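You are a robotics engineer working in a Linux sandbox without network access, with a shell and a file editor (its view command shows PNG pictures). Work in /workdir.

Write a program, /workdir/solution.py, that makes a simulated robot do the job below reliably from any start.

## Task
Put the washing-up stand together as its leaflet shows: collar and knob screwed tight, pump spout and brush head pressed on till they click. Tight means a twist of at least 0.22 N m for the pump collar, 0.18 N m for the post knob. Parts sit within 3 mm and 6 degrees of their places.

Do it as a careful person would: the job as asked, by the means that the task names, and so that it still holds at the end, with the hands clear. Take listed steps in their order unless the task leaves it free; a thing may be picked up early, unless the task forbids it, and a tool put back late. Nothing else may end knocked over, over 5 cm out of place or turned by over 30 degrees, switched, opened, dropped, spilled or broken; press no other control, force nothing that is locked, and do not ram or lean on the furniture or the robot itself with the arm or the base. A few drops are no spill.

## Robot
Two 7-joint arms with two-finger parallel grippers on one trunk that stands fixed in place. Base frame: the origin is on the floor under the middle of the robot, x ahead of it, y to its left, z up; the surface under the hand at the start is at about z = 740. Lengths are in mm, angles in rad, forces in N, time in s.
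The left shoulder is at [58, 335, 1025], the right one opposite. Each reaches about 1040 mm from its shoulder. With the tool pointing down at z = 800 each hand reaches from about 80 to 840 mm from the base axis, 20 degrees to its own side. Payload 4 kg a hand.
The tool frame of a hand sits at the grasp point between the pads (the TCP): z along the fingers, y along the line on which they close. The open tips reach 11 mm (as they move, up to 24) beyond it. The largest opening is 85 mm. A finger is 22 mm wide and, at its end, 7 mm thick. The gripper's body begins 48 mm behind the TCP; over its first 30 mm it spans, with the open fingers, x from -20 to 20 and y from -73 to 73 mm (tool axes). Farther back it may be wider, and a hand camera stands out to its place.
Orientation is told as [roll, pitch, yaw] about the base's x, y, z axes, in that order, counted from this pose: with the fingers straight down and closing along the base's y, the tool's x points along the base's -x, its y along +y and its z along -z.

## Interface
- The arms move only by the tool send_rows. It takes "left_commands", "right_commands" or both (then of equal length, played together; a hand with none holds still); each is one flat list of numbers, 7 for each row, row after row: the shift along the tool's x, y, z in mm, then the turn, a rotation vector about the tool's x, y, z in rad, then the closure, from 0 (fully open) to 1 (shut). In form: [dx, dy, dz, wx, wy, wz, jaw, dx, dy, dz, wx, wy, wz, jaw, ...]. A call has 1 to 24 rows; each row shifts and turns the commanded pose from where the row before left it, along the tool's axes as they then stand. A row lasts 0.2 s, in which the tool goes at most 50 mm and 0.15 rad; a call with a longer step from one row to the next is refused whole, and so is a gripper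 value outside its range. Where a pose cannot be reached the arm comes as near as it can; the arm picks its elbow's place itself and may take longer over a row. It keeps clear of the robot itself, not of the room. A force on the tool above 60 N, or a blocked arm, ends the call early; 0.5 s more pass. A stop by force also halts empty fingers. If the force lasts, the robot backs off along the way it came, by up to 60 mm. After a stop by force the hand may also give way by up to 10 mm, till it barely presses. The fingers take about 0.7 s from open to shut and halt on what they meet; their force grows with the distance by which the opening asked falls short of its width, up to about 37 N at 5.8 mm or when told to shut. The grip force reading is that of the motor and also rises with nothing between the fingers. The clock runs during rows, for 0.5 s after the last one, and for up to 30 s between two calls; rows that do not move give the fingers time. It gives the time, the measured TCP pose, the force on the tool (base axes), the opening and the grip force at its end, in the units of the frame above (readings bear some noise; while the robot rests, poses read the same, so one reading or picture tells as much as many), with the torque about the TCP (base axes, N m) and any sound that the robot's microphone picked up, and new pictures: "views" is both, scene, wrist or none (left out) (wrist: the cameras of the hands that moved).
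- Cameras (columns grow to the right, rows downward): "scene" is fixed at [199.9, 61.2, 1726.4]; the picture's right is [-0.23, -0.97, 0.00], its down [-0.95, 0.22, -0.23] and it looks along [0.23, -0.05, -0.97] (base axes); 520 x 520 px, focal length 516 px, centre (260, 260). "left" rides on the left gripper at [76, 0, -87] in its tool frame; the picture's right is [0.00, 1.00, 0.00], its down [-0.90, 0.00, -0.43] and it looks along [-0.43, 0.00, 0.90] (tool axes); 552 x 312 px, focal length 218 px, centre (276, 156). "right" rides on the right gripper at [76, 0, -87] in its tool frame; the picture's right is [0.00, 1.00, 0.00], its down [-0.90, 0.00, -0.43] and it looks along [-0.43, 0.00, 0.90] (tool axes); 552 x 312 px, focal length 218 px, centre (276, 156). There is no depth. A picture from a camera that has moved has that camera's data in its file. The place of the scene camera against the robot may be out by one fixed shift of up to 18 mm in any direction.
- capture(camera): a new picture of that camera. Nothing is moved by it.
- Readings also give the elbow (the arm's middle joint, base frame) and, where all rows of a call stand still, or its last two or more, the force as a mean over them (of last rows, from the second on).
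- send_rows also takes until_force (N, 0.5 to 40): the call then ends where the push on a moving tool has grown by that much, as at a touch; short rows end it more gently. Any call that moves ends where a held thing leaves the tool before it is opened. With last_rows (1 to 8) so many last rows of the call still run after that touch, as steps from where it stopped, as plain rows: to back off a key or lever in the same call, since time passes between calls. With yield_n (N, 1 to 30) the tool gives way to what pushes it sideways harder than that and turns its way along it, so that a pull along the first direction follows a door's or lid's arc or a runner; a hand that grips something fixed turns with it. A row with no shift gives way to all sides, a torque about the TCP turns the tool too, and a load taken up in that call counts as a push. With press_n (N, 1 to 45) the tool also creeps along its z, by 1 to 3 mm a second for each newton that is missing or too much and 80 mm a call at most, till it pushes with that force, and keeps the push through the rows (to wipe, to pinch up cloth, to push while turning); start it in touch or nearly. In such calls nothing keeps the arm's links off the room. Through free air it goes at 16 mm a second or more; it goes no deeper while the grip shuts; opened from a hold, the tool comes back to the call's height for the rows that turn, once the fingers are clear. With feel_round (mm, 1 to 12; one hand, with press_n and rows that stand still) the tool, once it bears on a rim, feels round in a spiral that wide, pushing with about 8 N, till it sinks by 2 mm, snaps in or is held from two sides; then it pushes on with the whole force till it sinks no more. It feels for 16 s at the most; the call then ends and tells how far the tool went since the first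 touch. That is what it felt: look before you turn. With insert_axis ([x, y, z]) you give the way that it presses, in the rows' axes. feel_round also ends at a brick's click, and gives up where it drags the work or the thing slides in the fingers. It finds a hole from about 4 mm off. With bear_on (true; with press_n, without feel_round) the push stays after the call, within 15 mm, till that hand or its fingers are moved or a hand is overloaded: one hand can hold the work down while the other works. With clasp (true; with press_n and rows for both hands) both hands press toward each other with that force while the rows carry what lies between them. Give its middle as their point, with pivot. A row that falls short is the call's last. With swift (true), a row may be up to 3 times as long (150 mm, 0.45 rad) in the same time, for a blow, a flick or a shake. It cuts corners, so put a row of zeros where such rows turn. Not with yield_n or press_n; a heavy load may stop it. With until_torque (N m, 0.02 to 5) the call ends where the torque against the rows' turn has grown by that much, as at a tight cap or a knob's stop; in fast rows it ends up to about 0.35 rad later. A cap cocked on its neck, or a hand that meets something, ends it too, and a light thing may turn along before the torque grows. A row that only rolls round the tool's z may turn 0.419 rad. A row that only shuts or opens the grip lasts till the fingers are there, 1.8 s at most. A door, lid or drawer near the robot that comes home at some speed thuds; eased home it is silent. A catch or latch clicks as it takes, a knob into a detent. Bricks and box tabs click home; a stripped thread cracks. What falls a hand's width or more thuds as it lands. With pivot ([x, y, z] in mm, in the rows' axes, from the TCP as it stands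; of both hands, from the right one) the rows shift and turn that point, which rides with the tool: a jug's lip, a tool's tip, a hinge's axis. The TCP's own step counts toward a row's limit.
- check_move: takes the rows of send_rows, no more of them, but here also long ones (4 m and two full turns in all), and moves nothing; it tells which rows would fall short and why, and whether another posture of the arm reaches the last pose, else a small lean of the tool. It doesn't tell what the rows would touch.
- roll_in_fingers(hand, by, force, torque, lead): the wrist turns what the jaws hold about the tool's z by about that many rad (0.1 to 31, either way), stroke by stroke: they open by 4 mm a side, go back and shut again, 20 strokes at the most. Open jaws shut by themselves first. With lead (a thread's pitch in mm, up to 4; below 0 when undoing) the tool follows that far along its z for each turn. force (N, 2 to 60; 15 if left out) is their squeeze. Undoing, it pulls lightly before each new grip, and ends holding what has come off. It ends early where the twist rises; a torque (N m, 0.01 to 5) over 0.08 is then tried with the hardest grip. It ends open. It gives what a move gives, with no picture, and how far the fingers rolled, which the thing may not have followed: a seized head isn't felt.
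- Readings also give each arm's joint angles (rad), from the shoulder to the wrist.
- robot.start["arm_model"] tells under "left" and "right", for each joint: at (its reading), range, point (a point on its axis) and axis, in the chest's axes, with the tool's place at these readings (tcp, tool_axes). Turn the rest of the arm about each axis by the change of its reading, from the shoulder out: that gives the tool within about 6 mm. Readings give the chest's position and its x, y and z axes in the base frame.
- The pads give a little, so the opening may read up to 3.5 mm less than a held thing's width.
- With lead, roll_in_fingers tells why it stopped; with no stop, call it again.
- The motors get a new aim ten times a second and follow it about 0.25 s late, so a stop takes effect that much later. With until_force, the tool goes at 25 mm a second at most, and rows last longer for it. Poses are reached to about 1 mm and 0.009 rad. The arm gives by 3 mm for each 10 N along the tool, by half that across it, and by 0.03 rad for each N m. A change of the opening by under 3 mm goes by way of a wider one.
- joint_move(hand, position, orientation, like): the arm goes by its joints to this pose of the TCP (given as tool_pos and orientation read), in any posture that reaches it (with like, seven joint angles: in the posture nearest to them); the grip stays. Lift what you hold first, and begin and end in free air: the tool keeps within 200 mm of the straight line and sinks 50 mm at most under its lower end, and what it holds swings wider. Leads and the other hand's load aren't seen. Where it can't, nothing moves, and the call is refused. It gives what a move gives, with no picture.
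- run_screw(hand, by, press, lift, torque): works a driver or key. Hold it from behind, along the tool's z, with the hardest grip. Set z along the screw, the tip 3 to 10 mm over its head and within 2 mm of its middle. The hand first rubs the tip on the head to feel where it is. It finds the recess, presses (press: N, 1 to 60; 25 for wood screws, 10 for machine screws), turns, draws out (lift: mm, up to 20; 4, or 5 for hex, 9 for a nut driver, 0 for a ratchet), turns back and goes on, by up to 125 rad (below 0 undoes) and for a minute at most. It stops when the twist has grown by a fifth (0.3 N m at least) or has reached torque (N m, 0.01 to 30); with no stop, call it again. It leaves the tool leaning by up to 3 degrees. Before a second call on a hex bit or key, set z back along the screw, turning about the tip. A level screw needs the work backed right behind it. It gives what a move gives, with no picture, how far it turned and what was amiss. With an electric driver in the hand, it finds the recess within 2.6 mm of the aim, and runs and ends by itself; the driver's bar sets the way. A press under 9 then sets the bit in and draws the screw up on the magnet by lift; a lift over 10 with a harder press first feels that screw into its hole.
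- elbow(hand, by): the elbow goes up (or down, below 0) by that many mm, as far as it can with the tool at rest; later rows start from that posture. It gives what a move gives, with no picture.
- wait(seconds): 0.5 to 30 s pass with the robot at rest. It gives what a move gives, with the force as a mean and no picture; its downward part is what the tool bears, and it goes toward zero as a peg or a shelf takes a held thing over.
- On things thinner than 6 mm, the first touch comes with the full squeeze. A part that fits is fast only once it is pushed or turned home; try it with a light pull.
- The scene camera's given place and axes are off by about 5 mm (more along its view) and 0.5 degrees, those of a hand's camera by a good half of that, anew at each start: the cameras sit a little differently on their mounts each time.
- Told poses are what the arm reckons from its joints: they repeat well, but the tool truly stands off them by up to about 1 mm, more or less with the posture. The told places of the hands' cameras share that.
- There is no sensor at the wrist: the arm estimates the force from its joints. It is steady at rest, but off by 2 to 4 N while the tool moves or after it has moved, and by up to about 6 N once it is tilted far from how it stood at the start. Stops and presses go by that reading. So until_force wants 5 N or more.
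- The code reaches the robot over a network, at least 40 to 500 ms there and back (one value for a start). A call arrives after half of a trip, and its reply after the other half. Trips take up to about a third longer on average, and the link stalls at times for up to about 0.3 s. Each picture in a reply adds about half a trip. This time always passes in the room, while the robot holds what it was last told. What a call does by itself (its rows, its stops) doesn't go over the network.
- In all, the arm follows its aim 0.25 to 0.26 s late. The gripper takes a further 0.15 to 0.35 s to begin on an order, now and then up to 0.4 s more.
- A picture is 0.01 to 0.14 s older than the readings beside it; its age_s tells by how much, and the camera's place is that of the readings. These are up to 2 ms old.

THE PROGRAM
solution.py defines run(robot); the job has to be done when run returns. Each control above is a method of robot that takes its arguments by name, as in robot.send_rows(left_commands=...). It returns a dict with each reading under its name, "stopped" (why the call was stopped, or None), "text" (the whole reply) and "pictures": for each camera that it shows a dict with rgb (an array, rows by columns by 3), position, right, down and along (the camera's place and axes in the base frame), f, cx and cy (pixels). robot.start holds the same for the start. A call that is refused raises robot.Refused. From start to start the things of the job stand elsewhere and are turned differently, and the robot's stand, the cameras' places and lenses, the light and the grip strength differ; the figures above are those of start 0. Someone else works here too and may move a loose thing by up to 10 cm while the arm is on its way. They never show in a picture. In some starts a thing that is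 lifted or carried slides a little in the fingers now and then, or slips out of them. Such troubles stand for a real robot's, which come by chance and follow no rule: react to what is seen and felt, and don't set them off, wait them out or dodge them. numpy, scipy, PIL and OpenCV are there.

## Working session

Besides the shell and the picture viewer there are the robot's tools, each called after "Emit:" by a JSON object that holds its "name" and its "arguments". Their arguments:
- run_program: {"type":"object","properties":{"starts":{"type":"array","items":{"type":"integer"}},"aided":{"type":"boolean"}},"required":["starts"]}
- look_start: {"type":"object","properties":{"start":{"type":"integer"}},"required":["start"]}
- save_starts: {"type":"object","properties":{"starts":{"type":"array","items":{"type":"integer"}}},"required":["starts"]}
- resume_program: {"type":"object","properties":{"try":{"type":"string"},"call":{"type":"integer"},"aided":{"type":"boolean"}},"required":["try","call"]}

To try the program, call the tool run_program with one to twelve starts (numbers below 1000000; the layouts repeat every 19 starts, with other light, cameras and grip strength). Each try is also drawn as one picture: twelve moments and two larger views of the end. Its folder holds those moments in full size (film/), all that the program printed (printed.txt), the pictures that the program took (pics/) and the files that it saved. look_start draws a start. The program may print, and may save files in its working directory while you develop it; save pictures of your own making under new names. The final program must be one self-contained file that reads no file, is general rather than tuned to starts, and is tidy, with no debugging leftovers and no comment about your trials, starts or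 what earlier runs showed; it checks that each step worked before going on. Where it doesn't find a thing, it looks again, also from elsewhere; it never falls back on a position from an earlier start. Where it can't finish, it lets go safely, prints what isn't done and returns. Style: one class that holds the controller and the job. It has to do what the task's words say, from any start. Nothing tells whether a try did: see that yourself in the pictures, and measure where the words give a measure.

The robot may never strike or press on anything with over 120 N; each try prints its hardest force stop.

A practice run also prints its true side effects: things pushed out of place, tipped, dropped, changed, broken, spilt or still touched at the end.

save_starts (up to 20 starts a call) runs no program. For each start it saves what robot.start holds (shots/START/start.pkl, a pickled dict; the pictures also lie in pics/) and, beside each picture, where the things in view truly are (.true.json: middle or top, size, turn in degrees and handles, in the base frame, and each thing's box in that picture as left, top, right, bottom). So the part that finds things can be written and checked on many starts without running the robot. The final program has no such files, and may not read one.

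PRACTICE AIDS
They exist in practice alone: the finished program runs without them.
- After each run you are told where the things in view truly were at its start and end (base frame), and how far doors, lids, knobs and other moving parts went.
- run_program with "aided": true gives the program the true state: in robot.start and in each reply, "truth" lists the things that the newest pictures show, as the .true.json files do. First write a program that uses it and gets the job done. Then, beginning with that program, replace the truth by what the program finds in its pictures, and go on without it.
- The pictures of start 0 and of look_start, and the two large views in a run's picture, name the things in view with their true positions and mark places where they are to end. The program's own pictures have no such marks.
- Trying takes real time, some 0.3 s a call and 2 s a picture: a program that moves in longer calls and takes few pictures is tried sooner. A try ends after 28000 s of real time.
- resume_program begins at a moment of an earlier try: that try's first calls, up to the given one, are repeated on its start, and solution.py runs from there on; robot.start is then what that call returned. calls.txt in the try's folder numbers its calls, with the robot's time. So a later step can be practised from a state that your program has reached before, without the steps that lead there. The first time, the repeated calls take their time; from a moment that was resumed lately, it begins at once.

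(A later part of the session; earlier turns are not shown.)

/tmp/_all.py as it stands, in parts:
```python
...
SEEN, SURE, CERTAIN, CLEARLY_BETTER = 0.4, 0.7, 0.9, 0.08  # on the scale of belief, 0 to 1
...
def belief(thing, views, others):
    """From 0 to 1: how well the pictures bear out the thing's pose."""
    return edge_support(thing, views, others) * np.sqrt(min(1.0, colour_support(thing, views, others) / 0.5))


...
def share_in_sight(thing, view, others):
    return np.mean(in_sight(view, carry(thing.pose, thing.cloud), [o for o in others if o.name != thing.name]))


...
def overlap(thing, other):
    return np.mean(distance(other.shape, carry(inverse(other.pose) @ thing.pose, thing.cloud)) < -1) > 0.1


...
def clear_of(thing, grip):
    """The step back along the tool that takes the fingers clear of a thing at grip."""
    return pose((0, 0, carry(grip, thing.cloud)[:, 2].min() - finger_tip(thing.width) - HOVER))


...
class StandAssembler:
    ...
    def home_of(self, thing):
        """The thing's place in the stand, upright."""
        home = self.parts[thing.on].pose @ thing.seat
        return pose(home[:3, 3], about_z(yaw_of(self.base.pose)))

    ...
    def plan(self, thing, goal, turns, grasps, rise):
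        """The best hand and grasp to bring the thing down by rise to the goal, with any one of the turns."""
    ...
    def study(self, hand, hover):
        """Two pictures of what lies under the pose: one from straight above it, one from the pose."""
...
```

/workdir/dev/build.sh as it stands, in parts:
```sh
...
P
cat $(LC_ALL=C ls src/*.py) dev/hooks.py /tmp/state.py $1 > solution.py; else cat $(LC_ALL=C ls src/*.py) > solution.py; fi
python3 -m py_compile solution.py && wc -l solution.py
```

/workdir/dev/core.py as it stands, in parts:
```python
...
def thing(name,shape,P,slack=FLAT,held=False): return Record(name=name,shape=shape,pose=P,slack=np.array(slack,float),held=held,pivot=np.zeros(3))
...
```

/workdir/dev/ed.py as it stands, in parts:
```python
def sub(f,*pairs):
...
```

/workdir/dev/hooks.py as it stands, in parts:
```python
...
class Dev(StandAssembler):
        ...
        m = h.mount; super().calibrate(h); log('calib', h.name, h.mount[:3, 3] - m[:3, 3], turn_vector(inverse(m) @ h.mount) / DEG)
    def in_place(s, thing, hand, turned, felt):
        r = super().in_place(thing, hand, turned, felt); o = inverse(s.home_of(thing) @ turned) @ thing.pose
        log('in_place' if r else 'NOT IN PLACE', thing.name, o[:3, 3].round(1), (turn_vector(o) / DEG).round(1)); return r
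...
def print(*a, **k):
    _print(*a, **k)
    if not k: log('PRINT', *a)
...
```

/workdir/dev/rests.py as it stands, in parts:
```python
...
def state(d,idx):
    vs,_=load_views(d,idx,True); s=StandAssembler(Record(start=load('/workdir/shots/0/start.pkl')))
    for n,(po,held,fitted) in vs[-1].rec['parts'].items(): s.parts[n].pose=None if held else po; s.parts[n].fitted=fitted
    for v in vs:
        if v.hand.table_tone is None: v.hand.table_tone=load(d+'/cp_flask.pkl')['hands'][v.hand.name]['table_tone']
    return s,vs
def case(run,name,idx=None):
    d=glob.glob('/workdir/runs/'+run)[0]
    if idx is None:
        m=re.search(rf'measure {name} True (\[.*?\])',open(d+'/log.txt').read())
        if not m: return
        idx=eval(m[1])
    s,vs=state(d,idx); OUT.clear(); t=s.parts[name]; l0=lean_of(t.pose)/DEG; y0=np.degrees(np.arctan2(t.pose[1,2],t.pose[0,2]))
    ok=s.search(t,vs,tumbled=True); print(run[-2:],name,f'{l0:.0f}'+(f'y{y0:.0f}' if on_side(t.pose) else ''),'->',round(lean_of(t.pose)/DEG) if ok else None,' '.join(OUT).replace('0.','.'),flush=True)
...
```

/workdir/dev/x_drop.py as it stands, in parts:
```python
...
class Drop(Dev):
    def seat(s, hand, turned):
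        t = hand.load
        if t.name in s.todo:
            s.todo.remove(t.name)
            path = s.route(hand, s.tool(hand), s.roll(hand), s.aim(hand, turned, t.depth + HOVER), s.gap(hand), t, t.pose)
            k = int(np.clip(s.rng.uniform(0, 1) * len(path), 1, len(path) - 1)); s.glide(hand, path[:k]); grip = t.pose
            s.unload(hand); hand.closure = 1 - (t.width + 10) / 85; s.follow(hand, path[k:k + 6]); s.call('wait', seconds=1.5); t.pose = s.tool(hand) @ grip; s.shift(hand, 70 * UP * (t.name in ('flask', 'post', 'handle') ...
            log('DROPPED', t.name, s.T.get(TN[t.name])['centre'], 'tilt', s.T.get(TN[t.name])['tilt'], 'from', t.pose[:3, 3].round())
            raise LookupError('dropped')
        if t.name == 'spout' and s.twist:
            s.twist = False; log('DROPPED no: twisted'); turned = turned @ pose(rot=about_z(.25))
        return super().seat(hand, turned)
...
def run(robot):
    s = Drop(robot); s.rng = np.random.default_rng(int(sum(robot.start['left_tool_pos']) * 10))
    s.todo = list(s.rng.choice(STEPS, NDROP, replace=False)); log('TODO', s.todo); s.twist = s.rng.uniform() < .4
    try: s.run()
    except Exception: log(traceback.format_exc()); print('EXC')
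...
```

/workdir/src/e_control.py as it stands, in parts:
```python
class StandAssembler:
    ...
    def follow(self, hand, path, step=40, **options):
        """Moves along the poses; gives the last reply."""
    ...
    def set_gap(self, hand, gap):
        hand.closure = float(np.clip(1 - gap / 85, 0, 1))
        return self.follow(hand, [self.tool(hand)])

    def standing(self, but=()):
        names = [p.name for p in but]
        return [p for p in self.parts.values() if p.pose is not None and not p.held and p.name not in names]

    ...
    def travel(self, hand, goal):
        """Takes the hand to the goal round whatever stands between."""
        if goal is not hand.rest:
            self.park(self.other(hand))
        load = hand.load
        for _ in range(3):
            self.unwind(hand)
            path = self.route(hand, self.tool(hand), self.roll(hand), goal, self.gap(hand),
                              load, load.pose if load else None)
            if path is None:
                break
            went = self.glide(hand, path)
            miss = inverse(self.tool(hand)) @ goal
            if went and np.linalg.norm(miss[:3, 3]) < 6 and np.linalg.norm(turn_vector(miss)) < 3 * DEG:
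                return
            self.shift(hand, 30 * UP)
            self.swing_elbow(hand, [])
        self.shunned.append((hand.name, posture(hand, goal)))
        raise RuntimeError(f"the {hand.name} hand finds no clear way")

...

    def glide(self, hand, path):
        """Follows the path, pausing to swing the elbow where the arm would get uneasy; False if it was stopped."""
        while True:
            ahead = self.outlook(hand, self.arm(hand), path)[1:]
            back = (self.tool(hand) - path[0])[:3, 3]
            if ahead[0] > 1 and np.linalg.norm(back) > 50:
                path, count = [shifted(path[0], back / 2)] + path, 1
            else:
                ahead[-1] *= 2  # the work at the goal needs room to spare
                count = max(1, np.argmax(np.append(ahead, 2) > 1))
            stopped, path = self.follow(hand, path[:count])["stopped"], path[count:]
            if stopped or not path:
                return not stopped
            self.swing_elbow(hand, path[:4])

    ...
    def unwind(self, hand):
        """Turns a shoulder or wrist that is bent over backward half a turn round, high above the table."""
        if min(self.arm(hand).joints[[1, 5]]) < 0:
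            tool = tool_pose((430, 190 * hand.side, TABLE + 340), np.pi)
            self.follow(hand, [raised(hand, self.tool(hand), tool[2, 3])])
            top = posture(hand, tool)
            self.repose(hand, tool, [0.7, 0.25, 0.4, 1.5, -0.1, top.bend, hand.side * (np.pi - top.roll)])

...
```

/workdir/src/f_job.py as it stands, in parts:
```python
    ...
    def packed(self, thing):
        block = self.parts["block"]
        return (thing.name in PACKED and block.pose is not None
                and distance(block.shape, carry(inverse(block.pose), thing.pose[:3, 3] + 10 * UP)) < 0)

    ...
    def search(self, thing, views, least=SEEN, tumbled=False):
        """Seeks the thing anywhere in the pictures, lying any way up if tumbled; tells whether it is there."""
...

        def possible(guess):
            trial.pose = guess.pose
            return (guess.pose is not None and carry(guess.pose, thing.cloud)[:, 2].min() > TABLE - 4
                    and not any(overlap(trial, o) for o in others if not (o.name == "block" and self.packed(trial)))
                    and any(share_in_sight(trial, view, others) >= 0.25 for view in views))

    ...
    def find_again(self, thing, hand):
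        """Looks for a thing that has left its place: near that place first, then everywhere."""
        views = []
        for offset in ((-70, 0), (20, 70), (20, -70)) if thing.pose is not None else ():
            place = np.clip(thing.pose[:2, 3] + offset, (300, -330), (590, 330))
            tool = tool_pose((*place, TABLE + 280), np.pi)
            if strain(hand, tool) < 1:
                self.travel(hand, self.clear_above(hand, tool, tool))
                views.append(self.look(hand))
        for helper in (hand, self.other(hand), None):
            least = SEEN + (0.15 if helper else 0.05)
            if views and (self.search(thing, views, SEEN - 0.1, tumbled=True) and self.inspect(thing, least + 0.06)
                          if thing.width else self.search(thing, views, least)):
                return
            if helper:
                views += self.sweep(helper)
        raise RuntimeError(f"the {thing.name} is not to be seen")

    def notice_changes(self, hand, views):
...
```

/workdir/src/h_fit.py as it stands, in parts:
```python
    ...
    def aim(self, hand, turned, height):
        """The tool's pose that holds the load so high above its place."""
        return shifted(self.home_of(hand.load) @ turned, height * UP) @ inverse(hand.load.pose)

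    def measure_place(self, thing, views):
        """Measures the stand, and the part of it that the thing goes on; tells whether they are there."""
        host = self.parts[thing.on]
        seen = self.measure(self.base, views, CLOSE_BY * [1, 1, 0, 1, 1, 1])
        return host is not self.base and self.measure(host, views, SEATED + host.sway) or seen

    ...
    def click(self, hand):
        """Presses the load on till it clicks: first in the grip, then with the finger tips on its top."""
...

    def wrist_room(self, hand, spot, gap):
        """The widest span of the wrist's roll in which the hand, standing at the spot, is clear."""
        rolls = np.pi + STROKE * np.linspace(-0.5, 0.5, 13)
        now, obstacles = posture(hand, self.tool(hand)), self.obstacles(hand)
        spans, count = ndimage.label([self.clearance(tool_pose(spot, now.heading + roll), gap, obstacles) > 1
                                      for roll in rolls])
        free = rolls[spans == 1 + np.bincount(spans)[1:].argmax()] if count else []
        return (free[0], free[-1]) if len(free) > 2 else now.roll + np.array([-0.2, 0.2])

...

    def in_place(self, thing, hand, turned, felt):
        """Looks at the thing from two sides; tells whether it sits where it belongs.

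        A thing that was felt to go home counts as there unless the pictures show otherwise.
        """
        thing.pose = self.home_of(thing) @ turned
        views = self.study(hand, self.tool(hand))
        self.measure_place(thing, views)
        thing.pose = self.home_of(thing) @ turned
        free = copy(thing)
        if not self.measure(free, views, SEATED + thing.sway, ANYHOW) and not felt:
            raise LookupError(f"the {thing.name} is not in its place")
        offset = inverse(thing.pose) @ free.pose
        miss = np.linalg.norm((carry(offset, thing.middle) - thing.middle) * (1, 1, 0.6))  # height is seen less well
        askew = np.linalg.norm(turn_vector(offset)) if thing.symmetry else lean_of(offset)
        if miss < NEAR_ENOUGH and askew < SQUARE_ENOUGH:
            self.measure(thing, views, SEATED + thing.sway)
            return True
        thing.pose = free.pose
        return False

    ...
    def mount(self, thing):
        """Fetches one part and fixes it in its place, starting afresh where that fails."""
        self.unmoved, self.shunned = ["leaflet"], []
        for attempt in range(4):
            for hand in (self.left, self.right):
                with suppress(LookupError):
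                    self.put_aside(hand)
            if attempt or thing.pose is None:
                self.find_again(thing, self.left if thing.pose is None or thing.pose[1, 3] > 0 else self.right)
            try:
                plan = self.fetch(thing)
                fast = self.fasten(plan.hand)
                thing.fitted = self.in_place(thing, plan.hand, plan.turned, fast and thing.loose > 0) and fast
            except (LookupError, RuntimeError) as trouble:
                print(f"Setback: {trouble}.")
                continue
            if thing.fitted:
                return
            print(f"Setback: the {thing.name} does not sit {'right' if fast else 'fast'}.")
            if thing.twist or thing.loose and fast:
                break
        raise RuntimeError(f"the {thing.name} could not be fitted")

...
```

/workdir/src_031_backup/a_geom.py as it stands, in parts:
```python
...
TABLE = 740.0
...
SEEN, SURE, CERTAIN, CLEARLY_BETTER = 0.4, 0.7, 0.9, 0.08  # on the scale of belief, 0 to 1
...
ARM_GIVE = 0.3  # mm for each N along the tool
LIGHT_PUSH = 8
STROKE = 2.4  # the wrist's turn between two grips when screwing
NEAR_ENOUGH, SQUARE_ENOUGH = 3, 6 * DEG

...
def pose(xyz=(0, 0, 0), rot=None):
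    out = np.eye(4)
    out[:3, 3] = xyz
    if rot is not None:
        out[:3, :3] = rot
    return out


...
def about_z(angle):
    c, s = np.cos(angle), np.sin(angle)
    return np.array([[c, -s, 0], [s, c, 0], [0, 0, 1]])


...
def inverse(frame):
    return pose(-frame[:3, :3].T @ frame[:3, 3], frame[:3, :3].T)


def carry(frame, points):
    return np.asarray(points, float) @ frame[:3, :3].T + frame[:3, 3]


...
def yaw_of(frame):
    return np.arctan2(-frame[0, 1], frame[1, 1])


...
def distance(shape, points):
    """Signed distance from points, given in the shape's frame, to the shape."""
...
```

```bash
cd /workdir && for s in 222 224 231 233; do echo == $s; grep TWIST runs/033_start$s/log.txt; sed -n '/NOT IN PLACE spout/,$p' runs/033_start$s/log.txt | grep -v "view\|measure" | sed -E 's/ j [-0-9.,]+ u .* el -?[0-9]+//' | cut -c1-150; done
```

```text
== 222
TWIST -0.25
NOT IN PLACE spout [ 0.9 -0.6  0. ] [ -0.   0. -15.]
PRINT Setback: the spout does not sit right.
  #244 570s  l 4r | 549.4 217.6 933.7 | -0.2 -0.2 8.5 F 0 1 -1 Tz -0.2 g 38.0
TRUTH ('base', -86.0, 753.0) ('flask', 5.0, 799.0) ('insert', 58.0, 822.0) ('collar', -113.0, 844.0) ('spout', -102.0, 876.0)
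  #246 572s  l 9r until_force=9 | 549.4 217.4 889.9 | -0.2 0.0 9.0 F -1 -1 0 Tz -0.02 g 37.7
  #247 574s  l 1r | 549.4 217.1 890.1 | 0.1 0.4 9.0 F -2 0 0 Tz 0.07 g 23.7
TRUTH ('base', -86.0, 753.0) ('flask', 5.0, 799.0) ('insert', 58.0, 822.0) ('collar', -113.0, 844.0) ('spout', -102.0, 876.0)
  #249 575s  l 1r | 549.4 217.4 891.0 | -0.2 -0.1 12.0 F -1 -2 1 Tz -0.02 g 23.7 heard: pop
TRUTH ('base', -86.0, 753.0) ('flask', 5.0, 799.0) ('insert', 58.0, 822.0) ('collar', -113.0, 844.0) ('spout', -99.0, 877.0)
  #251 576s  l 1r | 548.9 217.3 890.9 | 0.0 -0.2 16.2 F -1 -1 3 Tz -0.04 g 23.7
TRUTH ('base', -86.0, 753.0) ('flask', 5.0, 799.0) ('insert', 58.0, 822.0) ('collar', -113.0, 844.0) ('spout', -95.0, 877.0)
  #253 577s  l 1r | 549.0 217.7 890.6 | 0.1 0.1 20.1 F 0 -1 2 Tz -0.03 g 23.7
TRUTH ('base', -86.0, 753.0) ('flask', 5.0, 799.0) ('insert', 58.0, 822.0) ('collar', -113.0, 844.0) ('spout', -92.0, 877.0)
  #255 578s  l 1r | 549.0 217.2 890.0 | 0.1 -0.2 23.0 F 1 0 2 Tz -0.2 g 23.9 heard: snap
TRUTH ('base', -86.0, 753.0) ('flask', 5.0, 799.0) ('insert', 58.0, 822.0) ('collar', -113.0, 844.0) ('spout', -92.0, 876.0)
  #257 580s  l 1r | 548.5 217.7 889.1 | 0.1 -0.2 23.6 F -2 2 0 Tz -0.09 g 38.0
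  #258 581s  l 4r | 548.5 217.8 933.1 | 0.0 -0.3 23.6 F -2 -1 -1 Tz -0.21 g 38.0
TRUTH ('base', -86.0, 753.0) ('flask', 5.0, 799.0) ('insert', 58.0, 822.0) ('collar', -113.0, 844.0) ('spout', -92.0, 876.0)
  #260 583s  l 6r | 595.6 273.3 932.9 | 0.1 -0.2 23.7 F -2 0 0 Tz -0.03 g 38.0
  #263 587s  l 6r | 548.5 217.7 932.9 | 0.1 -0.3 23.6 F 0 0 -1 Tz 0.04 g 38.0
in_place spout [ 0.7 -0.6  0. ] [-0.  0. -5.]
TRUTH ('base', -86.0, 753.0) ('flask', 5.0, 799.0) ('insert', 58.0, 822.0) ('collar', -113.0, 844.0) ('spout', -92.0, 876.0)
== 224
TWIST -0.25
NOT IN PLACE spout [-0.4  0.3  0. ] [ -0.    0.  -14.4]
PRINT Setback: the spout does not sit right.
  #238 577s  l 4r | 474.0 -31.7 934.1 | -0.2 0.0 174.9 F 0 0 -1 Tz -0.04 g 37.7
TRUTH ('base', 79.0, 753.0) ('flask', -100.0, 799.0) ('insert', -129.0, 822.0) ('collar', 0.0, 844.0) ('spout', 65.0, 876.0)
  #240 580s  l 9r until_force=9 | 473.5 -32.2 889.6 | 0.0 0.0 175.2 F 0 1 1 Tz -0.19 g 37.7
  #241 581s  l 1r | 473.2 -32.4 889.6 | 0.5 0.1 175.2 F 0 0 -1 Tz -0.16 g 23.5
TRUTH ('base', 79.0, 753.0) ('flask', -100.0, 799.0) ('insert', -129.0, 822.0) ('collar', 0.0, 844.0) ('spout', 65.0, 876.0)
  #243 582s  l 1r | 473.6 -32.4 891.1 | -0.2 -0.1 178.6 F -1 0 -1 Tz -0.18 g 23.5 heard: pop
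TRUTH ('base', 79.0, 753.0) ('flask', -99.0, 799.0) ('insert', -128.0, 822.0) ('collar', 1.0, 844.0) ('spout', 68.0, 877.0)
  #245 584s  l 1r | 473.3 -32.2 890.9 | 0.1 -0.1 -177.6 F 1 0 1 Tz -0.1 g 23.5
TRUTH ('base', 79.0, 753.0) ('flask', -99.0, 799.0) ('insert', -128.0, 822.0) ('collar', 1.0, 844.0) ('spout', 72.0, 877.0)
  #247 585s  l 1r | 473.0 -32.2 890.2 | 0.2 0.1 -174.5 F -1 0 1 Tz -0.15 g 23.5 heard: snap
TRUTH ('base', 79.0, 753.0) ('flask', -99.0, 799.0) ('insert', -128.0, 822.0) ('collar', 1.0, 844.0) ('spout', 75.0, 876.0)
  #249 586s  l 1r | 474.8 -32.1 890.2 | -0.2 -0.1 -170.3 F -1 0 -2 Tz -0.13 g 23.5 heard: pop
TRUTH ('base', 79.0, 753.0) ('flask', -99.0, 799.0) ('insert', -128.0, 822.0) ('collar', 1.0, 844.0) ('spout', 78.0, 876.0)
  #251 587s  l 1r | 474.4 -31.8 890.1 | -0.1 0.0 -170.3 F 0 0 -2 Tz -0.18 g 37.7
  #252 589s  l 4r | 474.8 -31.4 933.8 | -0.1 0.0 -170.3 F 0 0 -2 Tz -0.18 g 37.7
TRUTH ('base', 79.0, 753.0) ('flask', -99.0, 799.0) ('insert', -128.0, 822.0) ('collar', 1.0, 844.0) ('spout', 85.0, 876.0)
  #254 591s  l 6r | 415.5 -74.3 933.1 | -0.1 0.0 -170.3 F 1 1 -1 Tz -0.21 g 37.7
  #257 594s  l 6r | 475.5 -31.3 934.3 | -0.1 -0.1 -170.3 F 0 0 -2 Tz -0.19 g 37.7
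in_place spout [-0.4  0.   0. ] [-0.   0.   6.3]
TRUTH ('base', 79.0, 753.0) ('flask', -99.0, 799.0) ('insert', -128.0, 822.0) ('collar', 1.0, 844.0) ('spout', 85.0, 876.0)
== 231
TWIST 0.25
NOT IN PLACE spout [ 0.1 -1.   0. ] [ 0.  -0.  12.7]
PRINT Setback: the spout does not sit right.
  #236 578s  l 4r | 504.2 142.7 934.3 | 0.3 0.0 -169.7 F 1 0 -1 Tz 0.05 g 38.1
TRUTH ('base', -93.0, 753.0) ('flask', -1.0, 799.0) ('insert', -13.0, 822.0) ('collar', -38.0, 844.0) ('spout', -79.0, 876.0)
  #238 580s  l 9r until_force=9 | 504.2 143.3 889.8 | 0.3 0.0 -169.7 F 2 2 2 Tz 0.09 g 38.1
  #239 582s  l 1r | 503.8 142.8 889.8 | -0.1 0.3 -169.7 F 1 2 0 Tz 0.06 g 24.1
TRUTH ('base', -93.0, 753.0) ('flask', -1.0, 799.0) ('insert', -13.0, 822.0) ('collar', -38.0, 844.0) ('spout', -79.0, 876.0)
  #241 583s  l 1r | 504.1 142.8 891.1 | -0.1 -0.4 -172.7 F 0 0 -2 Tz 0.17 g 24.1 heard: pop
TRUTH ('base', -93.0, 753.0) ('flask', -4.0, 799.0) ('insert', -15.0, 822.0) ('collar', -41.0, 844.0) ('spout', -82.0, 877.0)
  #243 584s  l 1r | 504.1 142.4 890.6 | 0.3 0.2 -176.2 F 2 2 1 Tz 0.01 g 24.1
TRUTH ('base', -93.0, 753.0) ('flask', -4.0, 799.0) ('insert', -15.0, 822.0) ('collar', -41.0, 844.0) ('spout', -85.0, 877.0)
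  #245 586s  l 1r | 503.9 143.4 890.0 | -0.2 0.1 -179.1 F 1 0 0 Tz 0.04 g 24.1
TRUTH ('base', -93.0, 753.0) ('flask', -4.0, 799.0) ('insert', -15.0, 822.0) ('collar', -41.0, 844.0) ('spout', -88.0, 876.0)
  #247 587s  l 1r | 504.1 143.2 890.0 | 0.1 -0.2 177.8 F 1 3 -2 Tz 0.15 g 24.1
TRUTH ('base', -93.0, 753.0) ('flask', -4.0, 799.0) ('insert', -15.0, 822.0) ('collar', -41.0, 844.0) ('spout', -91.0, 876.0)
  #249 589s  l 1r | 504.1 143.0 890.0 | 0.1 -0.1 177.8 F 1 4 -2 Tz 0.16 g 38.1
  #250 590s  l 4r | 503.9 143.0 933.9 | 0.1 -0.1 177.7 F 1 2 -1 Tz 0.05 g 38.1
TRUTH ('base', -93.0, 753.0) ('flask', -4.0, 799.0) ('insert', -15.0, 822.0) ('collar', -41.0, 844.0) ('spout', -91.0, 876.0)
  #252 593s  l 6r | 437.2 113.7 933.6 | 0.1 -0.1 177.7 F 1 1 2 Tz 0.01 g 38.1
  #255 596s  l 6r | 504.3 142.5 934.4 | 0.1 -0.2 177.8 F 2 0 -1 Tz -0.02 g 38.1
in_place spout [-0.7 -0.9  0. ] [ 0.  -0.   1.2]
TRUTH ('base', -93.0, 753.0) ('flask', -4.0, 799.0) ('insert', -15.0, 822.0) ('collar', -41.0, 844.0) ('spout', -91.0, 876.0)
== 233
TWIST 0.25
NOT IN PLACE spout [-0.4 -1.2  0. ] [ 0.  -0.  13.9]
PRINT Setback: the spout does not sit right.
  #237 549s  r 4r | 529.9 124.5 934.1 | -0.3 0.1 173.2 F 1 0 -2 Tz -0.03 g 37.7
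TRUTH ('base', -91.0, 753.0) ('flask', -180.0, 799.0) ('insert', -4.0, 822.0) ('collar', 102.0, 844.0) ('spout', -77.0, 876.0)
  #239 551s  r 9r until_force=9 | 529.6 123.1 889.6 | 0.0 -0.3 172.7 F 1 2 -1 Tz 0.22 g 37.7
  #240 552s  r 1r | 529.6 123.3 889.7 | 0.0 -0.3 172.7 F 2 0 -2 Tz 0.18 g 23.7
TRUTH ('base', -91.0, 753.0) ('flask', -180.0, 799.0) ('insert', -4.0, 822.0) ('collar', 102.0, 844.0) ('spout', -77.0, 876.0)
  #242 553s  r 1r | 529.4 123.9 889.7 | 0.3 0.0 170.1 F 2 1 0 Tz 0.22 g 23.7
TRUTH ('base', -91.0, 753.0) ('flask', 178.0, 799.0) ('insert', -7.0, 822.0) ('collar', 100.0, 844.0) ('spout', -79.0, 876.0)
  #244 554s  r 1r | 529.8 124.0 890.9 | 0.0 0.2 165.7 F -1 -1 0 Tz 0.1 g 23.7 heard: pop
TRUTH ('base', -91.0, 753.0) ('flask', 178.0, 799.0) ('insert', -7.0, 822.0) ('collar', 100.0, 844.0) ('spout', -84.0, 877.0)
  #246 555s  r 1r | 529.7 123.9 891.0 | -0.2 -0.1 162.3 F 1 -2 -1 Tz 0.04 g 23.7
TRUTH ('base', -91.0, 753.0) ('flask', 178.0, 799.0) ('insert', -7.0, 822.0) ('collar', 100.0, 844.0) ('spout', -87.0, 877.0)
  #248 556s  r 1r | 529.8 123.6 890.6 | -0.1 0.2 159.1 F 0 -2 1 Tz 0.09 g 23.7
TRUTH ('base', -91.0, 753.0) ('flask', 178.0, 799.0) ('insert', -7.0, 822.0) ('collar', 100.0, 844.0) ('spout', -90.0, 877.0)
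  #250 557s  r 1r | 529.8 123.5 889.6 | -0.1 0.1 159.1 F 2 1 -1 Tz 0.06 g 38.4
  #251 559s  r 4r | 529.9 123.4 933.5 | -0.2 0.1 159.1 F 3 0 0 Tz 0.01 g 38.4
TRUTH ('base', -91.0, 753.0) ('flask', 178.0, 799.0) ('insert', -7.0, 822.0) ('collar', 100.0, 844.0) ('spout', -90.0, 877.0)
  #253 561s  r 6r | 457.7 116.9 933.6 | -0.2 0.1 159.1 F 1 -1 -1 Tz 0.05 g 38.4
  #256 564s  r 6r | 529.6 123.3 933.2 | -0.1 0.0 159.1 F 0 -1 -2 Tz 0.09 g 38.4
in_place spout [-0.9 -1.   0. ] [-0.  -0.   0.7]
TRUTH ('base', -91.0, 753.0) ('flask', 178.0, 799.0) ('insert', -7.0, 822.0) ('collar', 100.0, 844.0) ('spout', -90.0, 877.0)
```

```bash
cd /workdir && python3 - <<'P'
import sys; sys.path.insert(0,'dev')
from ed import sub
sub('src/h_fit.py',
("""    def wrist_room(self""","""    def straighten(self, thing, plan):
        \"\"\"Twists a part that has clicked on askew off its catch, and presses it on again the right way round.\"\"\"
        print(f"Correcting: the {thing.name} has gone on askew.")
        hand, grip = plan.hand, inverse(plan.grasp.pose)
        tool = pose(self.home_of(thing)[:3, 3], about_z(yaw_of(thing.pose))) @ plan.grasp.pose
        self.travel(hand, tool @ clear_of(thing, grip))
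        self.follow(hand, [tool], 5, until_force=9)
        self.set_gap(hand, 0)
        thing.pose, thing.held, hand.load = grip, True, thing
        self.follow(hand, [self.aim(hand, plan.turned, 2.5)], 0.5)
        return self.click(hand)

    def wrist_room(self"""),
("""    def in_place(self, thing, hand, turned, felt):""","""    def in_place(self, thing, plan, fast):"""),
("""        A thing that was felt to go home counts as there unless the pictures show otherwise.
        \"\"\"
        thing.pose = self.home_of(thing) @ turned
        views = self.study(hand, self.tool(hand))
        self.measure_place(thing, views)
        thing.pose = self.home_of(thing) @ turned
""","""        A thing that has clicked or tightened counts as there unless the pictures show otherwise.
        \"\"\"
        thing.pose = self.home_of(thing) @ plan.turned
        views = self.study(plan.hand, self.tool(plan.hand))
        self.measure_place(thing, views)
        thing.pose = self.home_of(thing) @ plan.turned
"""),
("ANYHOW) and not felt:","ANYHOW) and not (fast and thing.loose):"),
("""                thing.fitted = self.in_place(thing, plan.hand, plan.turned, fast and thing.loose > 0) and fast
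""","""                thing.fitted = self.in_place(thing, plan, fast) and fast
                if thing.name == "spout" and fast and not thing.fitted:
                    fast = self.straighten(thing, plan)
                    thing.fitted = self.in_place(thing, plan, fast) and fast
"""))
sub('src/e_control.py',
("""        for _ in range(3):
            self.unwind(hand)""","""        for care in ({}, WARY, WARY):
            self.unwind(hand)"""),
("went = self.glide(hand, path)","went = self.glide(hand, path, **care)"),
("def glide(self, hand, path):","def glide(self, hand, path, **options):"),
("""self.follow(hand, path[:count])["stopped"]""","""self.follow(hand, path[:count], **options)["stopped"]"""))
sub('src/a_geom.py',("LIGHT_PUSH = 8\n","LIGHT_PUSH = 8\nWARY = {\"until_force\": 15}  # for going on after a move was stopped\n"))
sub('src/f_job.py',
("""        def possible(guess):
            trial.pose = guess.pose
            return (guess.pose is not None and carry(guess.pose, thing.cloud)[:, 2].min() > TABLE - 4
                    and not any(overlap(trial, o) for o in others if not (o.name == "block" and self.packed(trial)))
""","""        @cache
        def still_there(name):
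            other = self.parts[name]
            return not (tumbled and other.width) or other.fitted or belief(other, views, screens) > SEEN

        def possible(guess):
            trial.pose = guess.pose
            return (guess.pose is not None and carry(guess.pose, thing.cloud)[:, 2].min() > TABLE - 4
                    and not any(overlap(trial, o) and still_there(o.name)
                                for o in others if not (o.name == "block" and self.packed(trial)))
"""),
("""                          if thing.width else self.search(thing, views, least)):
                return
""","""                          if thing.width else self.search(thing, views, least)):
                for struck in self.standing([thing]):
                    if struck.width and not struck.fitted and overlap(thing, struck):
                        self.find_again(struck, hand)
                return
"""))
sub('dev/hooks.py',("""def in_place(s, thing, hand, turned, felt):
        r = super().in_place(thing, hand, turned, felt); o = inverse(s.home_of(thing) @ turned)""","""def in_place(s, thing, plan, fast):
        r = super().in_place(thing, plan, fast); o = inverse(s.home_of(thing) @ plan.turned)"""))
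P
grep -n "in_place" dev/*.py | cut -c1-140; python3 dev/again.py 032_start223:pot:50,51,52 032_start223:pot:59,60,61
cat > /tmp/t.py <<'P'
exec(open('/workdir/dev/rests.py').read().split("def case(")[0])
for idx in ([47,48,49],[50,51,52],[59,60,61]):
    s,vs=state('/workdir/runs/032_start223',idx); h=s.parts['head']; p=s.parts['pot']
    print(idx,belief(h,vs,s.standing([p])),vs[-1].rec['T']['brush head'],h.pose[:3,3],np.mean(distance(h.shape, carry(inverse(h.pose) @ p.pose, p.cloud)) < -1),[share_in_sight(p,v,s.standing()) for v in vs])
P
python3 /tmp/t.py
```

```text
dev/hooks.py:72:    def in_place(s, thing, plan, fast):
dev/hooks.py:73:        r = super().in_place(thing, plan, fast); o = inverse(s.home_of(thing) @ plan.turned) @ thing.pose
dev/hooks.py:74:        log('in_place' if r else 'NOT IN PLACE', thing.name, o[:3, 3].round(1), (turn_vector(o) / DEG).round(1)); return r
dev/inpl.py:1:# replay in_place on logged views: print miss / askew
dev/inpl.py:6:    L=[l for l in open(d+'/log.txt') if l.startswith(('measure','in_place'))]; out=[]
dev/inpl.py:9:        if l.startswith('in_place') and n in names:
dev/marg.py:5:    L=[l for l in open(f) if l.startswith(('measure','in_place','NOT IN'))]
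dev/marg.py:8:        if l.startswith('in_place'):
dev/x_twist.py:28:        s.in_place(thing, hand, plan.turned, True); s.tr()
032_start223:pot:50,51,52 True 0.8 l 90 err [ 0.  0. -0.] 90 11s
032_start223:pot:59,60,61 True 0.76 l 90 err [ 0.  1. -0.] 90 25s
[47, 48, 49] 0.47049798482933425 {'name': 'brush head', 'centre': [472.0, -317.0, 758.0], 'size': [43.0, 43.0, 36.0], 'yaw': 166.0, 'tilt': 0, 'foot_top_z': [740.0, 776.0]} [ 474.71 -308.96  740.  ] 0.0 [np.float64(1.0), np.float64(0.982532751091703), np.float64(0.9868995633187773)]
[50, 51, 52] 0.39260578850399497 {'name': 'brush head', 'centre': [472.0, -317.0, 758.0], 'size': [43.0, 43.0, 36.0], 'yaw': 166.0, 'tilt': 0, 'foot_top_z': [740.0, 776.0]} [ 474.71 -308.96  740.  ] 0.09170305676855896 [np.float64(0.7161572052401747), np.float64(0.868995633187773), np.float64(0.868995633187773)]
[59, 60, 61] 0.3720627780304959 {'name': 'brush head', 'centre': [472.0, -317.0, 758.0], 'size': [43.0, 43.0, 36.0], 'yaw': 166.0, 'tilt': 0, 'foot_top_z': [740.0, 776.0]} [ 474.71 -308.96  740.  ] 0.07423580786026202 [np.float64(0.8034934497816594), np.float64(0.8864628820960698), np.float64(0.8864628820960698)]
```

```bash
cd /workdir && python3 - <<'P'
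import sys; sys.path.insert(0,'dev')
from ed import sub
sub('src/f_job.py',("""            other = self.parts[name]
            return not (tumbled and other.width) or other.fitted or belief(other, views, screens) > SEEN
""","""            other = self.parts[name]
            exposed = tumbled and other.width and not other.fitted  # the falling thing may have knocked it away
            return not exposed or belief(other, views, screens) > SEEN + CLEARLY_BETTER
"""))
P
sed -i 's/s.twist = s.rng.uniform() < .4/s.twist = s.rng.uniform() < 2; s.sense = 1 if int(sum(robot.start["left_tool_pos"]) * 10) % 2 else -1/; s/about_z(.25)/about_z(.25 * s.sense)/' dev/x_drop.py
(timeout 500 python3 dev/mock.py 20 | tail -3) & (timeout 500 python3 dev/mock.py 25 | tail -3); wait; dev/build.sh dev/x_drop.py
```

```text
The stand is assembled.
25 {'send_rows': 251, 'joint_move': 30, 'roll_in_fingers': 28} el 347 bound 460 u 1.0 lim 0 dev 3.5 [] 35
The stand is assembled.
20 {'send_rows': 246, 'joint_move': 40, 'roll_in_fingers': 27} el 326 bound 460 u 0.9 lim 0 dev 4.3 [] 35
1973 solution.py
```

Emit:
{"name": "run_program", "arguments": {"starts": [222,223,224,233,234,235], "aided": true}}

```text
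start 222: the program ran to its end; ended at 3069 s after 1127 calls; force stops 0; side effects: none; picture: runs/034_start222/film.png
truly, at the start (base frame, mm): stand base middle [566.0, 133.0, 753.0], turned -86.0 degrees; soap flask middle [567.0, 349.0, 787.0], turned -1.0 degrees; pump insert middle [482.0, -32.0, 750.0], turned -105.0 degrees; sponge grid middle [301.0, 252.0, 748.0], turned 83.0 degrees; brush pot middle [445.0, -107.0, 761.0], turned 149.0 degrees; brush handle middle [452.0, -176.0, 801.0], turned -144.0 degrees; square post middle [549.0, -131.0, 867.0], turned -95.0 degrees; cloth bar middle [334.0, 33.0, 753.0], turned -120.0 degrees; pump collar middle [387.0, 180.0, 748.0], turned -167.0 degrees; pump spout middle [464.0, 486.0, 752.0], turned -34.0 degrees; brush head middle [299.0, -85.0, 758.0], turned -4.0 degrees; post knob middle [311.0, 345.0, 749.0], turned -179.0 degrees; packing block middle [551.0, -103.0, 775.0], turned -95.0 degrees; link piece middle [595.0, -195.0, 747.0], turned -90.0 degrees
truly, at the end (base frame, mm): stand base middle [501.0, 172.0, 753.0], turned -86.0 degrees; soap flask middle [484.0, 256.0, 799.0], turned -86.0 degrees; pump insert middle [483.0, 256.0, 822.0], turned 54.0 degrees; sponge grid middle [477.0, 170.0, 768.0], turned 94.0 degrees; brush pot middle [493.0, 87.0, 773.0], turned 157.0 degrees; brush handle middle [493.0, 87.0, 820.0], turned -85.0 degrees; square post middle [537.0, 175.0, 843.0], turned -87.0 degrees; cloth bar middle [537.0, 175.0, 929.0], turned -88.0 degrees; pump collar middle [484.0, 256.0, 844.0], turned -173.0 degrees; pump spout middle [471.0, 255.0, 876.0], turned -87.0 degrees; post knob middle [537.0, 175.0, 937.0], turned 86.0 degrees
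Looking again: dropped.
Looking again: dropped.
Correcting: the spout has gone on askew.
Looking again: dropped.
Setback: the head is not to be seen.
Looking again: dropped.
The stand is assembled.

start 223: the program ran to its end; ended at 2555 s after 956 calls; force stops 0; side effects: none; picture: runs/034_start223/film.png
truly, at the start (base frame, mm): stand base middle [575.0, 33.0, 753.0], turned 92.0 degrees; soap flask middle [510.0, 282.0, 787.0], turned 105.0 degrees; pump insert middle [560.0, -150.0, 798.0], turned -77.0 degrees; sponge grid middle [368.0, 91.0, 748.0], turned -86.0 degrees; brush pot middle [470.0, -234.0, 761.0], turned 40.0 degrees; brush handle middle [460.0, -126.0, 801.0], turned -172.0 degrees; square post middle [572.0, -204.0, 867.0], turned -77.0 degrees; cloth bar middle [450.0, 46.0, 753.0], turned -83.0 degrees; pump collar middle [667.0, 316.0, 748.0], turned 56.0 degrees; pump spout middle [372.0, 209.0, 752.0], turned -141.0 degrees; brush head middle [475.0, -310.0, 758.0], turned 170.0 degrees; post knob middle [345.0, -119.0, 749.0], turned -78.0 degrees; packing block middle [566.0, -177.0, 775.0], turned -77.0 degrees; link piece middle [645.0, -295.0, 747.0], turned -90.0 degrees; power block middle [715.0, -297.0, 751.0], turned -90.0 degrees; lamp module middle [715.0, -398.0, 751.0], turned -90.0 degrees
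truly, at the end (base frame, mm): stand base middle [575.0, 33.0, 753.0], turned 92.0 degrees; soap flask middle [590.0, -52.0, 799.0], turned 3.0 degrees; sponge grid middle [599.0, 33.0, 768.0], turned -88.0 degrees; brush pot middle [587.0, 118.0, 773.0], turned 174.0 degrees; brush handle middle [587.0, 118.0, 820.0], turned -141.0 degrees; square post middle [539.0, 32.0, 843.0], turned 2.0 degrees; cloth bar middle [539.0, 32.0, 929.0], turned -89.0 degrees; pump collar middle [590.0, -52.0, 844.0], turned 25.0 degrees; pump spout middle [602.0, -51.0, 876.0], turned 92.0 degrees; brush head middle [587.0, 118.0, 888.0], turned 104.0 degrees; post knob middle [539.0, 32.0, 937.0], turned -178.0 degrees
Correcting: the flask has slid in the fingers.
Looking again: dropped.
Correcting: the grid has slid in the fingers.
Looking again: dropped.
Looking again: dropped.
Correcting: the collar has slid in the fingers.
Looking again: the spout has left the fingers.
Looking again: the spout has left the fingers.
Looking again: dropped.
The stand is assembled.

start 224: the program ran to its end; ended at 5172 s after 1730 calls; force stops 0; side effects: wu pump on the floor; picture: runs/034_start224/film.png
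truly, at the start (base frame, mm): stand base middle [478.0, 54.0, 753.0], turned 79.0 degrees; soap flask middle [531.0, 344.0, 787.0], turned -114.0 degrees; pump insert middle [570.0, -153.0, 798.0], turned -88.0 degrees; sponge grid middle [457.0, -163.0, 748.0], turned 107.0 degrees; brush pot middle [304.0, -40.0, 761.0], turned 154.0 degrees; brush handle middle [390.0, -281.0, 801.0], turned -127.0 degrees; square post middle [572.0, -209.0, 867.0], turned -88.0 degrees; cloth bar middle [365.0, -20.0, 753.0], turned -90.0 degrees; pump collar middle [311.0, 161.0, 748.0], turned 49.0 degrees; pump spout middle [466.0, 246.0, 752.0], turned -65.0 degrees; brush head middle [368.0, -213.0, 758.0], turned -57.0 degrees; post knob middle [280.0, -132.0, 749.0], turned -40.0 degrees; packing block middle [571.0, -181.0, 775.0], turned -88.0 degrees; link piece middle [595.0, -295.0, 747.0], turned -90.0 degrees; stand leaflet middle [773.0, -8.0, 873.0], turned -83.0 degrees; power block middle [665.0, -297.0, 751.0], turned -90.0 degrees
truly, at the end (base frame, mm): stand base middle [478.0, 54.0, 753.0], turned 79.0 degrees; soap flask middle [474.0, -32.0, 799.0], turned -11.0 degrees; pump insert middle [272.0, 88.0, 11.0], turned -88.0 degrees; sponge grid middle [501.0, 50.0, 768.0], turned 79.0 degrees; brush pot middle [507.0, 134.0, 773.0], turned -124.0 degrees; brush handle middle [507.0, 135.0, 820.0], turned -93.0 degrees; square post middle [724.0, -453.0, 860.0], turned -3.0 degrees; cloth bar middle [354.0, -21.0, 753.0], turned -77.0 degrees; pump collar middle [308.0, 163.0, 748.0], turned 56.0 degrees; pump spout middle [466.0, 246.0, 752.0], turned -65.0 degrees; brush head middle [507.0, 135.0, 888.0], turned -8.0 degrees; post knob middle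 [280.0, -132.0, 749.0], turned -40.0 degrees
Looking again: dropped.
Looking again: the pot is gone.
Looking again: dropped.
Looking again: dropped.
Looking again: the insert is not where it was.
Looking again: the bar is not where it was.
Setback: neither hand can bring the insert to its place.
Looking again: the insert is not where it was.
Looking again: the insert is gone.
Setback: the insert is not to be seen.
Looking again: the insert is gone.
Setback: the insert is not to be seen.
Looking again: dropped.
Looking again: the insert is not where it was.
Setback: the insert is not to be seen.
The stand is assembled.

start 233: the program ran to its end; ended at 2508 s after 1145 calls; force stops 0; side effects: none; picture: runs/034_start233/film.png
truly, at the start (base frame, mm): stand base middle [540.0, 38.0, 753.0], turned -91.0 degrees; soap flask middle [611.0, 289.0, 787.0], turned 168.0 degrees; pump insert middle [527.0, -157.0, 798.0], turned -103.0 degrees; sponge grid middle [357.0, 193.0, 748.0], turned 103.0 degrees; brush pot middle [663.0, 20.0, 761.0], turned 85.0 degrees; brush handle middle [387.0, -12.0, 801.0], turned -18.0 degrees; square post middle [514.0, -212.0, 867.0], turned -103.0 degrees; cloth bar middle [376.0, -176.0, 753.0], turned 90.0 degrees; pump collar middle [660.0, 182.0, 748.0], turned 73.0 degrees; pump spout middle [387.0, 93.0, 752.0], turned 85.0 degrees; brush head middle [645.0, -176.0, 758.0], turned 123.0 degrees; post knob middle [466.0, 324.0, 749.0], turned 164.0 degrees; packing block middle [520.0, -184.0, 775.0], turned -103.0 degrees; link piece middle [645.0, -295.0, 747.0], turned -90.0 degrees
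truly, at the end (base frame, mm): stand base middle [540.0, 38.0, 753.0], turned -91.0 degrees; soap flask middle [529.0, 124.0, 799.0], turned 178.0 degrees; sponge grid middle [516.0, 39.0, 768.0], turned 89.0 degrees; brush pot middle [525.0, -47.0, 773.0], turned 75.0 degrees; brush handle middle [721.0, 56.0, 753.0], turned 10.0 degrees; square post middle [576.0, 38.0, 843.0], turned -93.0 degrees; cloth bar middle [576.0, 38.0, 929.0], turned 87.0 degrees; pump collar middle [529.0, 124.0, 844.0], turned 64.0 degrees; pump spout middle [518.0, 123.0, 876.0], turned -91.0 degrees; brush head middle [390.0, 224.0, 758.0], turned 43.0 degrees; post knob middle [576.0, 38.0, 937.0], turned -74.0 degrees
Correcting: the grid has slid in the fingers.
Looking again: dropped.
Looking again: dropped.
Correcting: the spout has gone on askew.
Looking again: dropped.
Setback: the head does not go into its place.
Setback: the head does not go into its place.
Setback: the head does not go into its place.
Setback: the head does not go into its place.
Looking again: dropped.
The stand is assembled.

start 234: the program ran to its end; ended at 1971 s after 847 calls; force stops 0; side effects: none; picture: runs/034_start234/film.png
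truly, at the start (base frame, mm): stand base middle [431.0, 43.0, 753.0], turned -92.0 degrees; soap flask middle [553.0, 339.0, 787.0], turned 87.0 degrees; pump insert middle [524.0, -129.0, 750.0], turned -60.0 degrees; sponge grid middle [395.0, 342.0, 748.0], turned 151.0 degrees; brush pot middle [342.0, -203.0, 761.0], turned -71.0 degrees; brush handle middle [554.0, 97.0, 801.0], turned 77.0 degrees; square post middle [474.0, -237.0, 867.0], turned -101.0 degrees; cloth bar middle [262.0, -192.0, 753.0], turned 95.0 degrees; pump collar middle [315.0, 136.0, 748.0], turned 171.0 degrees; pump spout middle [346.0, 218.0, 752.0], turned -6.0 degrees; brush head middle [301.0, 52.0, 758.0], turned 30.0 degrees; post knob middle [432.0, 250.0, 749.0], turned -172.0 degrees; packing block middle [479.0, -209.0, 775.0], turned -101.0 degrees; link piece middle [545.0, -295.0, 747.0], turned -90.0 degrees; stand leaflet middle [715.0, 41.0, 873.0], turned -93.0 degrees; power block middle [615.0, -297.0, 751.0], turned -90.0 degrees
truly, at the end (base frame, mm): stand base middle [431.0, 43.0, 753.0], turned -92.0 degrees; soap flask middle [422.0, 129.0, 799.0], turned 87.0 degrees; sponge grid middle [408.0, 45.0, 768.0], turned -92.0 degrees; brush pot middle [415.0, -42.0, 773.0], turned -59.0 degrees; brush handle middle [416.0, -42.0, 820.0], turned 75.0 degrees; square post middle [467.0, 42.0, 843.0], turned -4.0 degrees; cloth bar middle [467.0, 43.0, 929.0], turned 85.0 degrees; pump collar middle [422.0, 129.0, 844.0], turned 83.0 degrees; pump spout middle [410.0, 129.0, 876.0], turned -90.0 degrees; brush head middle [416.0, -42.0, 888.0], turned 64.0 degrees; post knob middle [467.0, 42.0, 937.0], turned 126.0 degrees
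Looking again: dropped.
Correcting: the pot has slid in the fingers.
Correcting: the insert has slid in the fingers.
Looking again: dropped.
Looking again: the insert has left the fingers.
Looking again: dropped.
Correcting: the spout has gone on askew.
Looking again: dropped.
The stand is assembled.

start 235: the program ran to its end; ended at 2088 s after 833 calls; force stops 0; side effects: none; picture: runs/034_start235/film.png
truly, at the start (base frame, mm): stand base middle [427.0, 79.0, 753.0], turned -88.0 degrees; soap flask middle [563.0, 63.0, 787.0], turned -161.0 degrees; pump insert middle [548.0, -72.0, 750.0], turned -21.0 degrees; sponge grid middle [548.0, 319.0, 748.0], turned -88.0 degrees; brush pot middle [316.0, -87.0, 761.0], turned 157.0 degrees; brush handle middle [324.0, 60.0, 801.0], turned -120.0 degrees; square post middle [495.0, -148.0, 867.0], turned -108.0 degrees; cloth bar middle [368.0, 299.0, 753.0], turned -93.0 degrees; pump collar middle [280.0, 210.0, 748.0], turned 91.0 degrees; pump spout middle [285.0, 118.0, 752.0], turned 100.0 degrees; brush head middle [397.0, -320.0, 758.0], turned -153.0 degrees; post knob middle [293.0, -175.0, 749.0], turned -33.0 degrees; packing block middle [504.0, -121.0, 775.0], turned -108.0 degrees; stand leaflet middle [734.0, 56.0, 873.0], turned -97.0 degrees; link piece middle [545.0, -295.0, 747.0], turned -90.0 degrees
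truly, at the end (base frame, mm): stand base middle [427.0, 79.0, 753.0], turned -88.0 degrees; soap flask middle [412.0, 164.0, 799.0], turned -178.0 degrees; sponge grid middle [403.0, 77.0, 768.0], turned -88.0 degrees; brush pot middle [416.0, -7.0, 773.0], turned -137.0 degrees; brush handle middle [416.0, -8.0, 820.0], turned 116.0 degrees; square post middle [463.0, 80.0, 843.0], turned -89.0 degrees; cloth bar middle [463.0, 80.0, 929.0], turned 91.0 degrees; pump collar middle [412.0, 164.0, 844.0], turned 133.0 degrees; pump spout middle [400.0, 163.0, 876.0], turned -88.0 degrees; brush head middle [416.0, -8.0, 888.0], turned -96.0 degrees; post knob middle [463.0, 80.0, 937.0], turned -65.0 degrees
Looking again: the flask is not where it was.
Looking again: dropped.
Looking again: dropped.
Correcting: the spout has gone on askew.
Looking again: dropped.
Looking again: dropped.
The stand is assembled.
```

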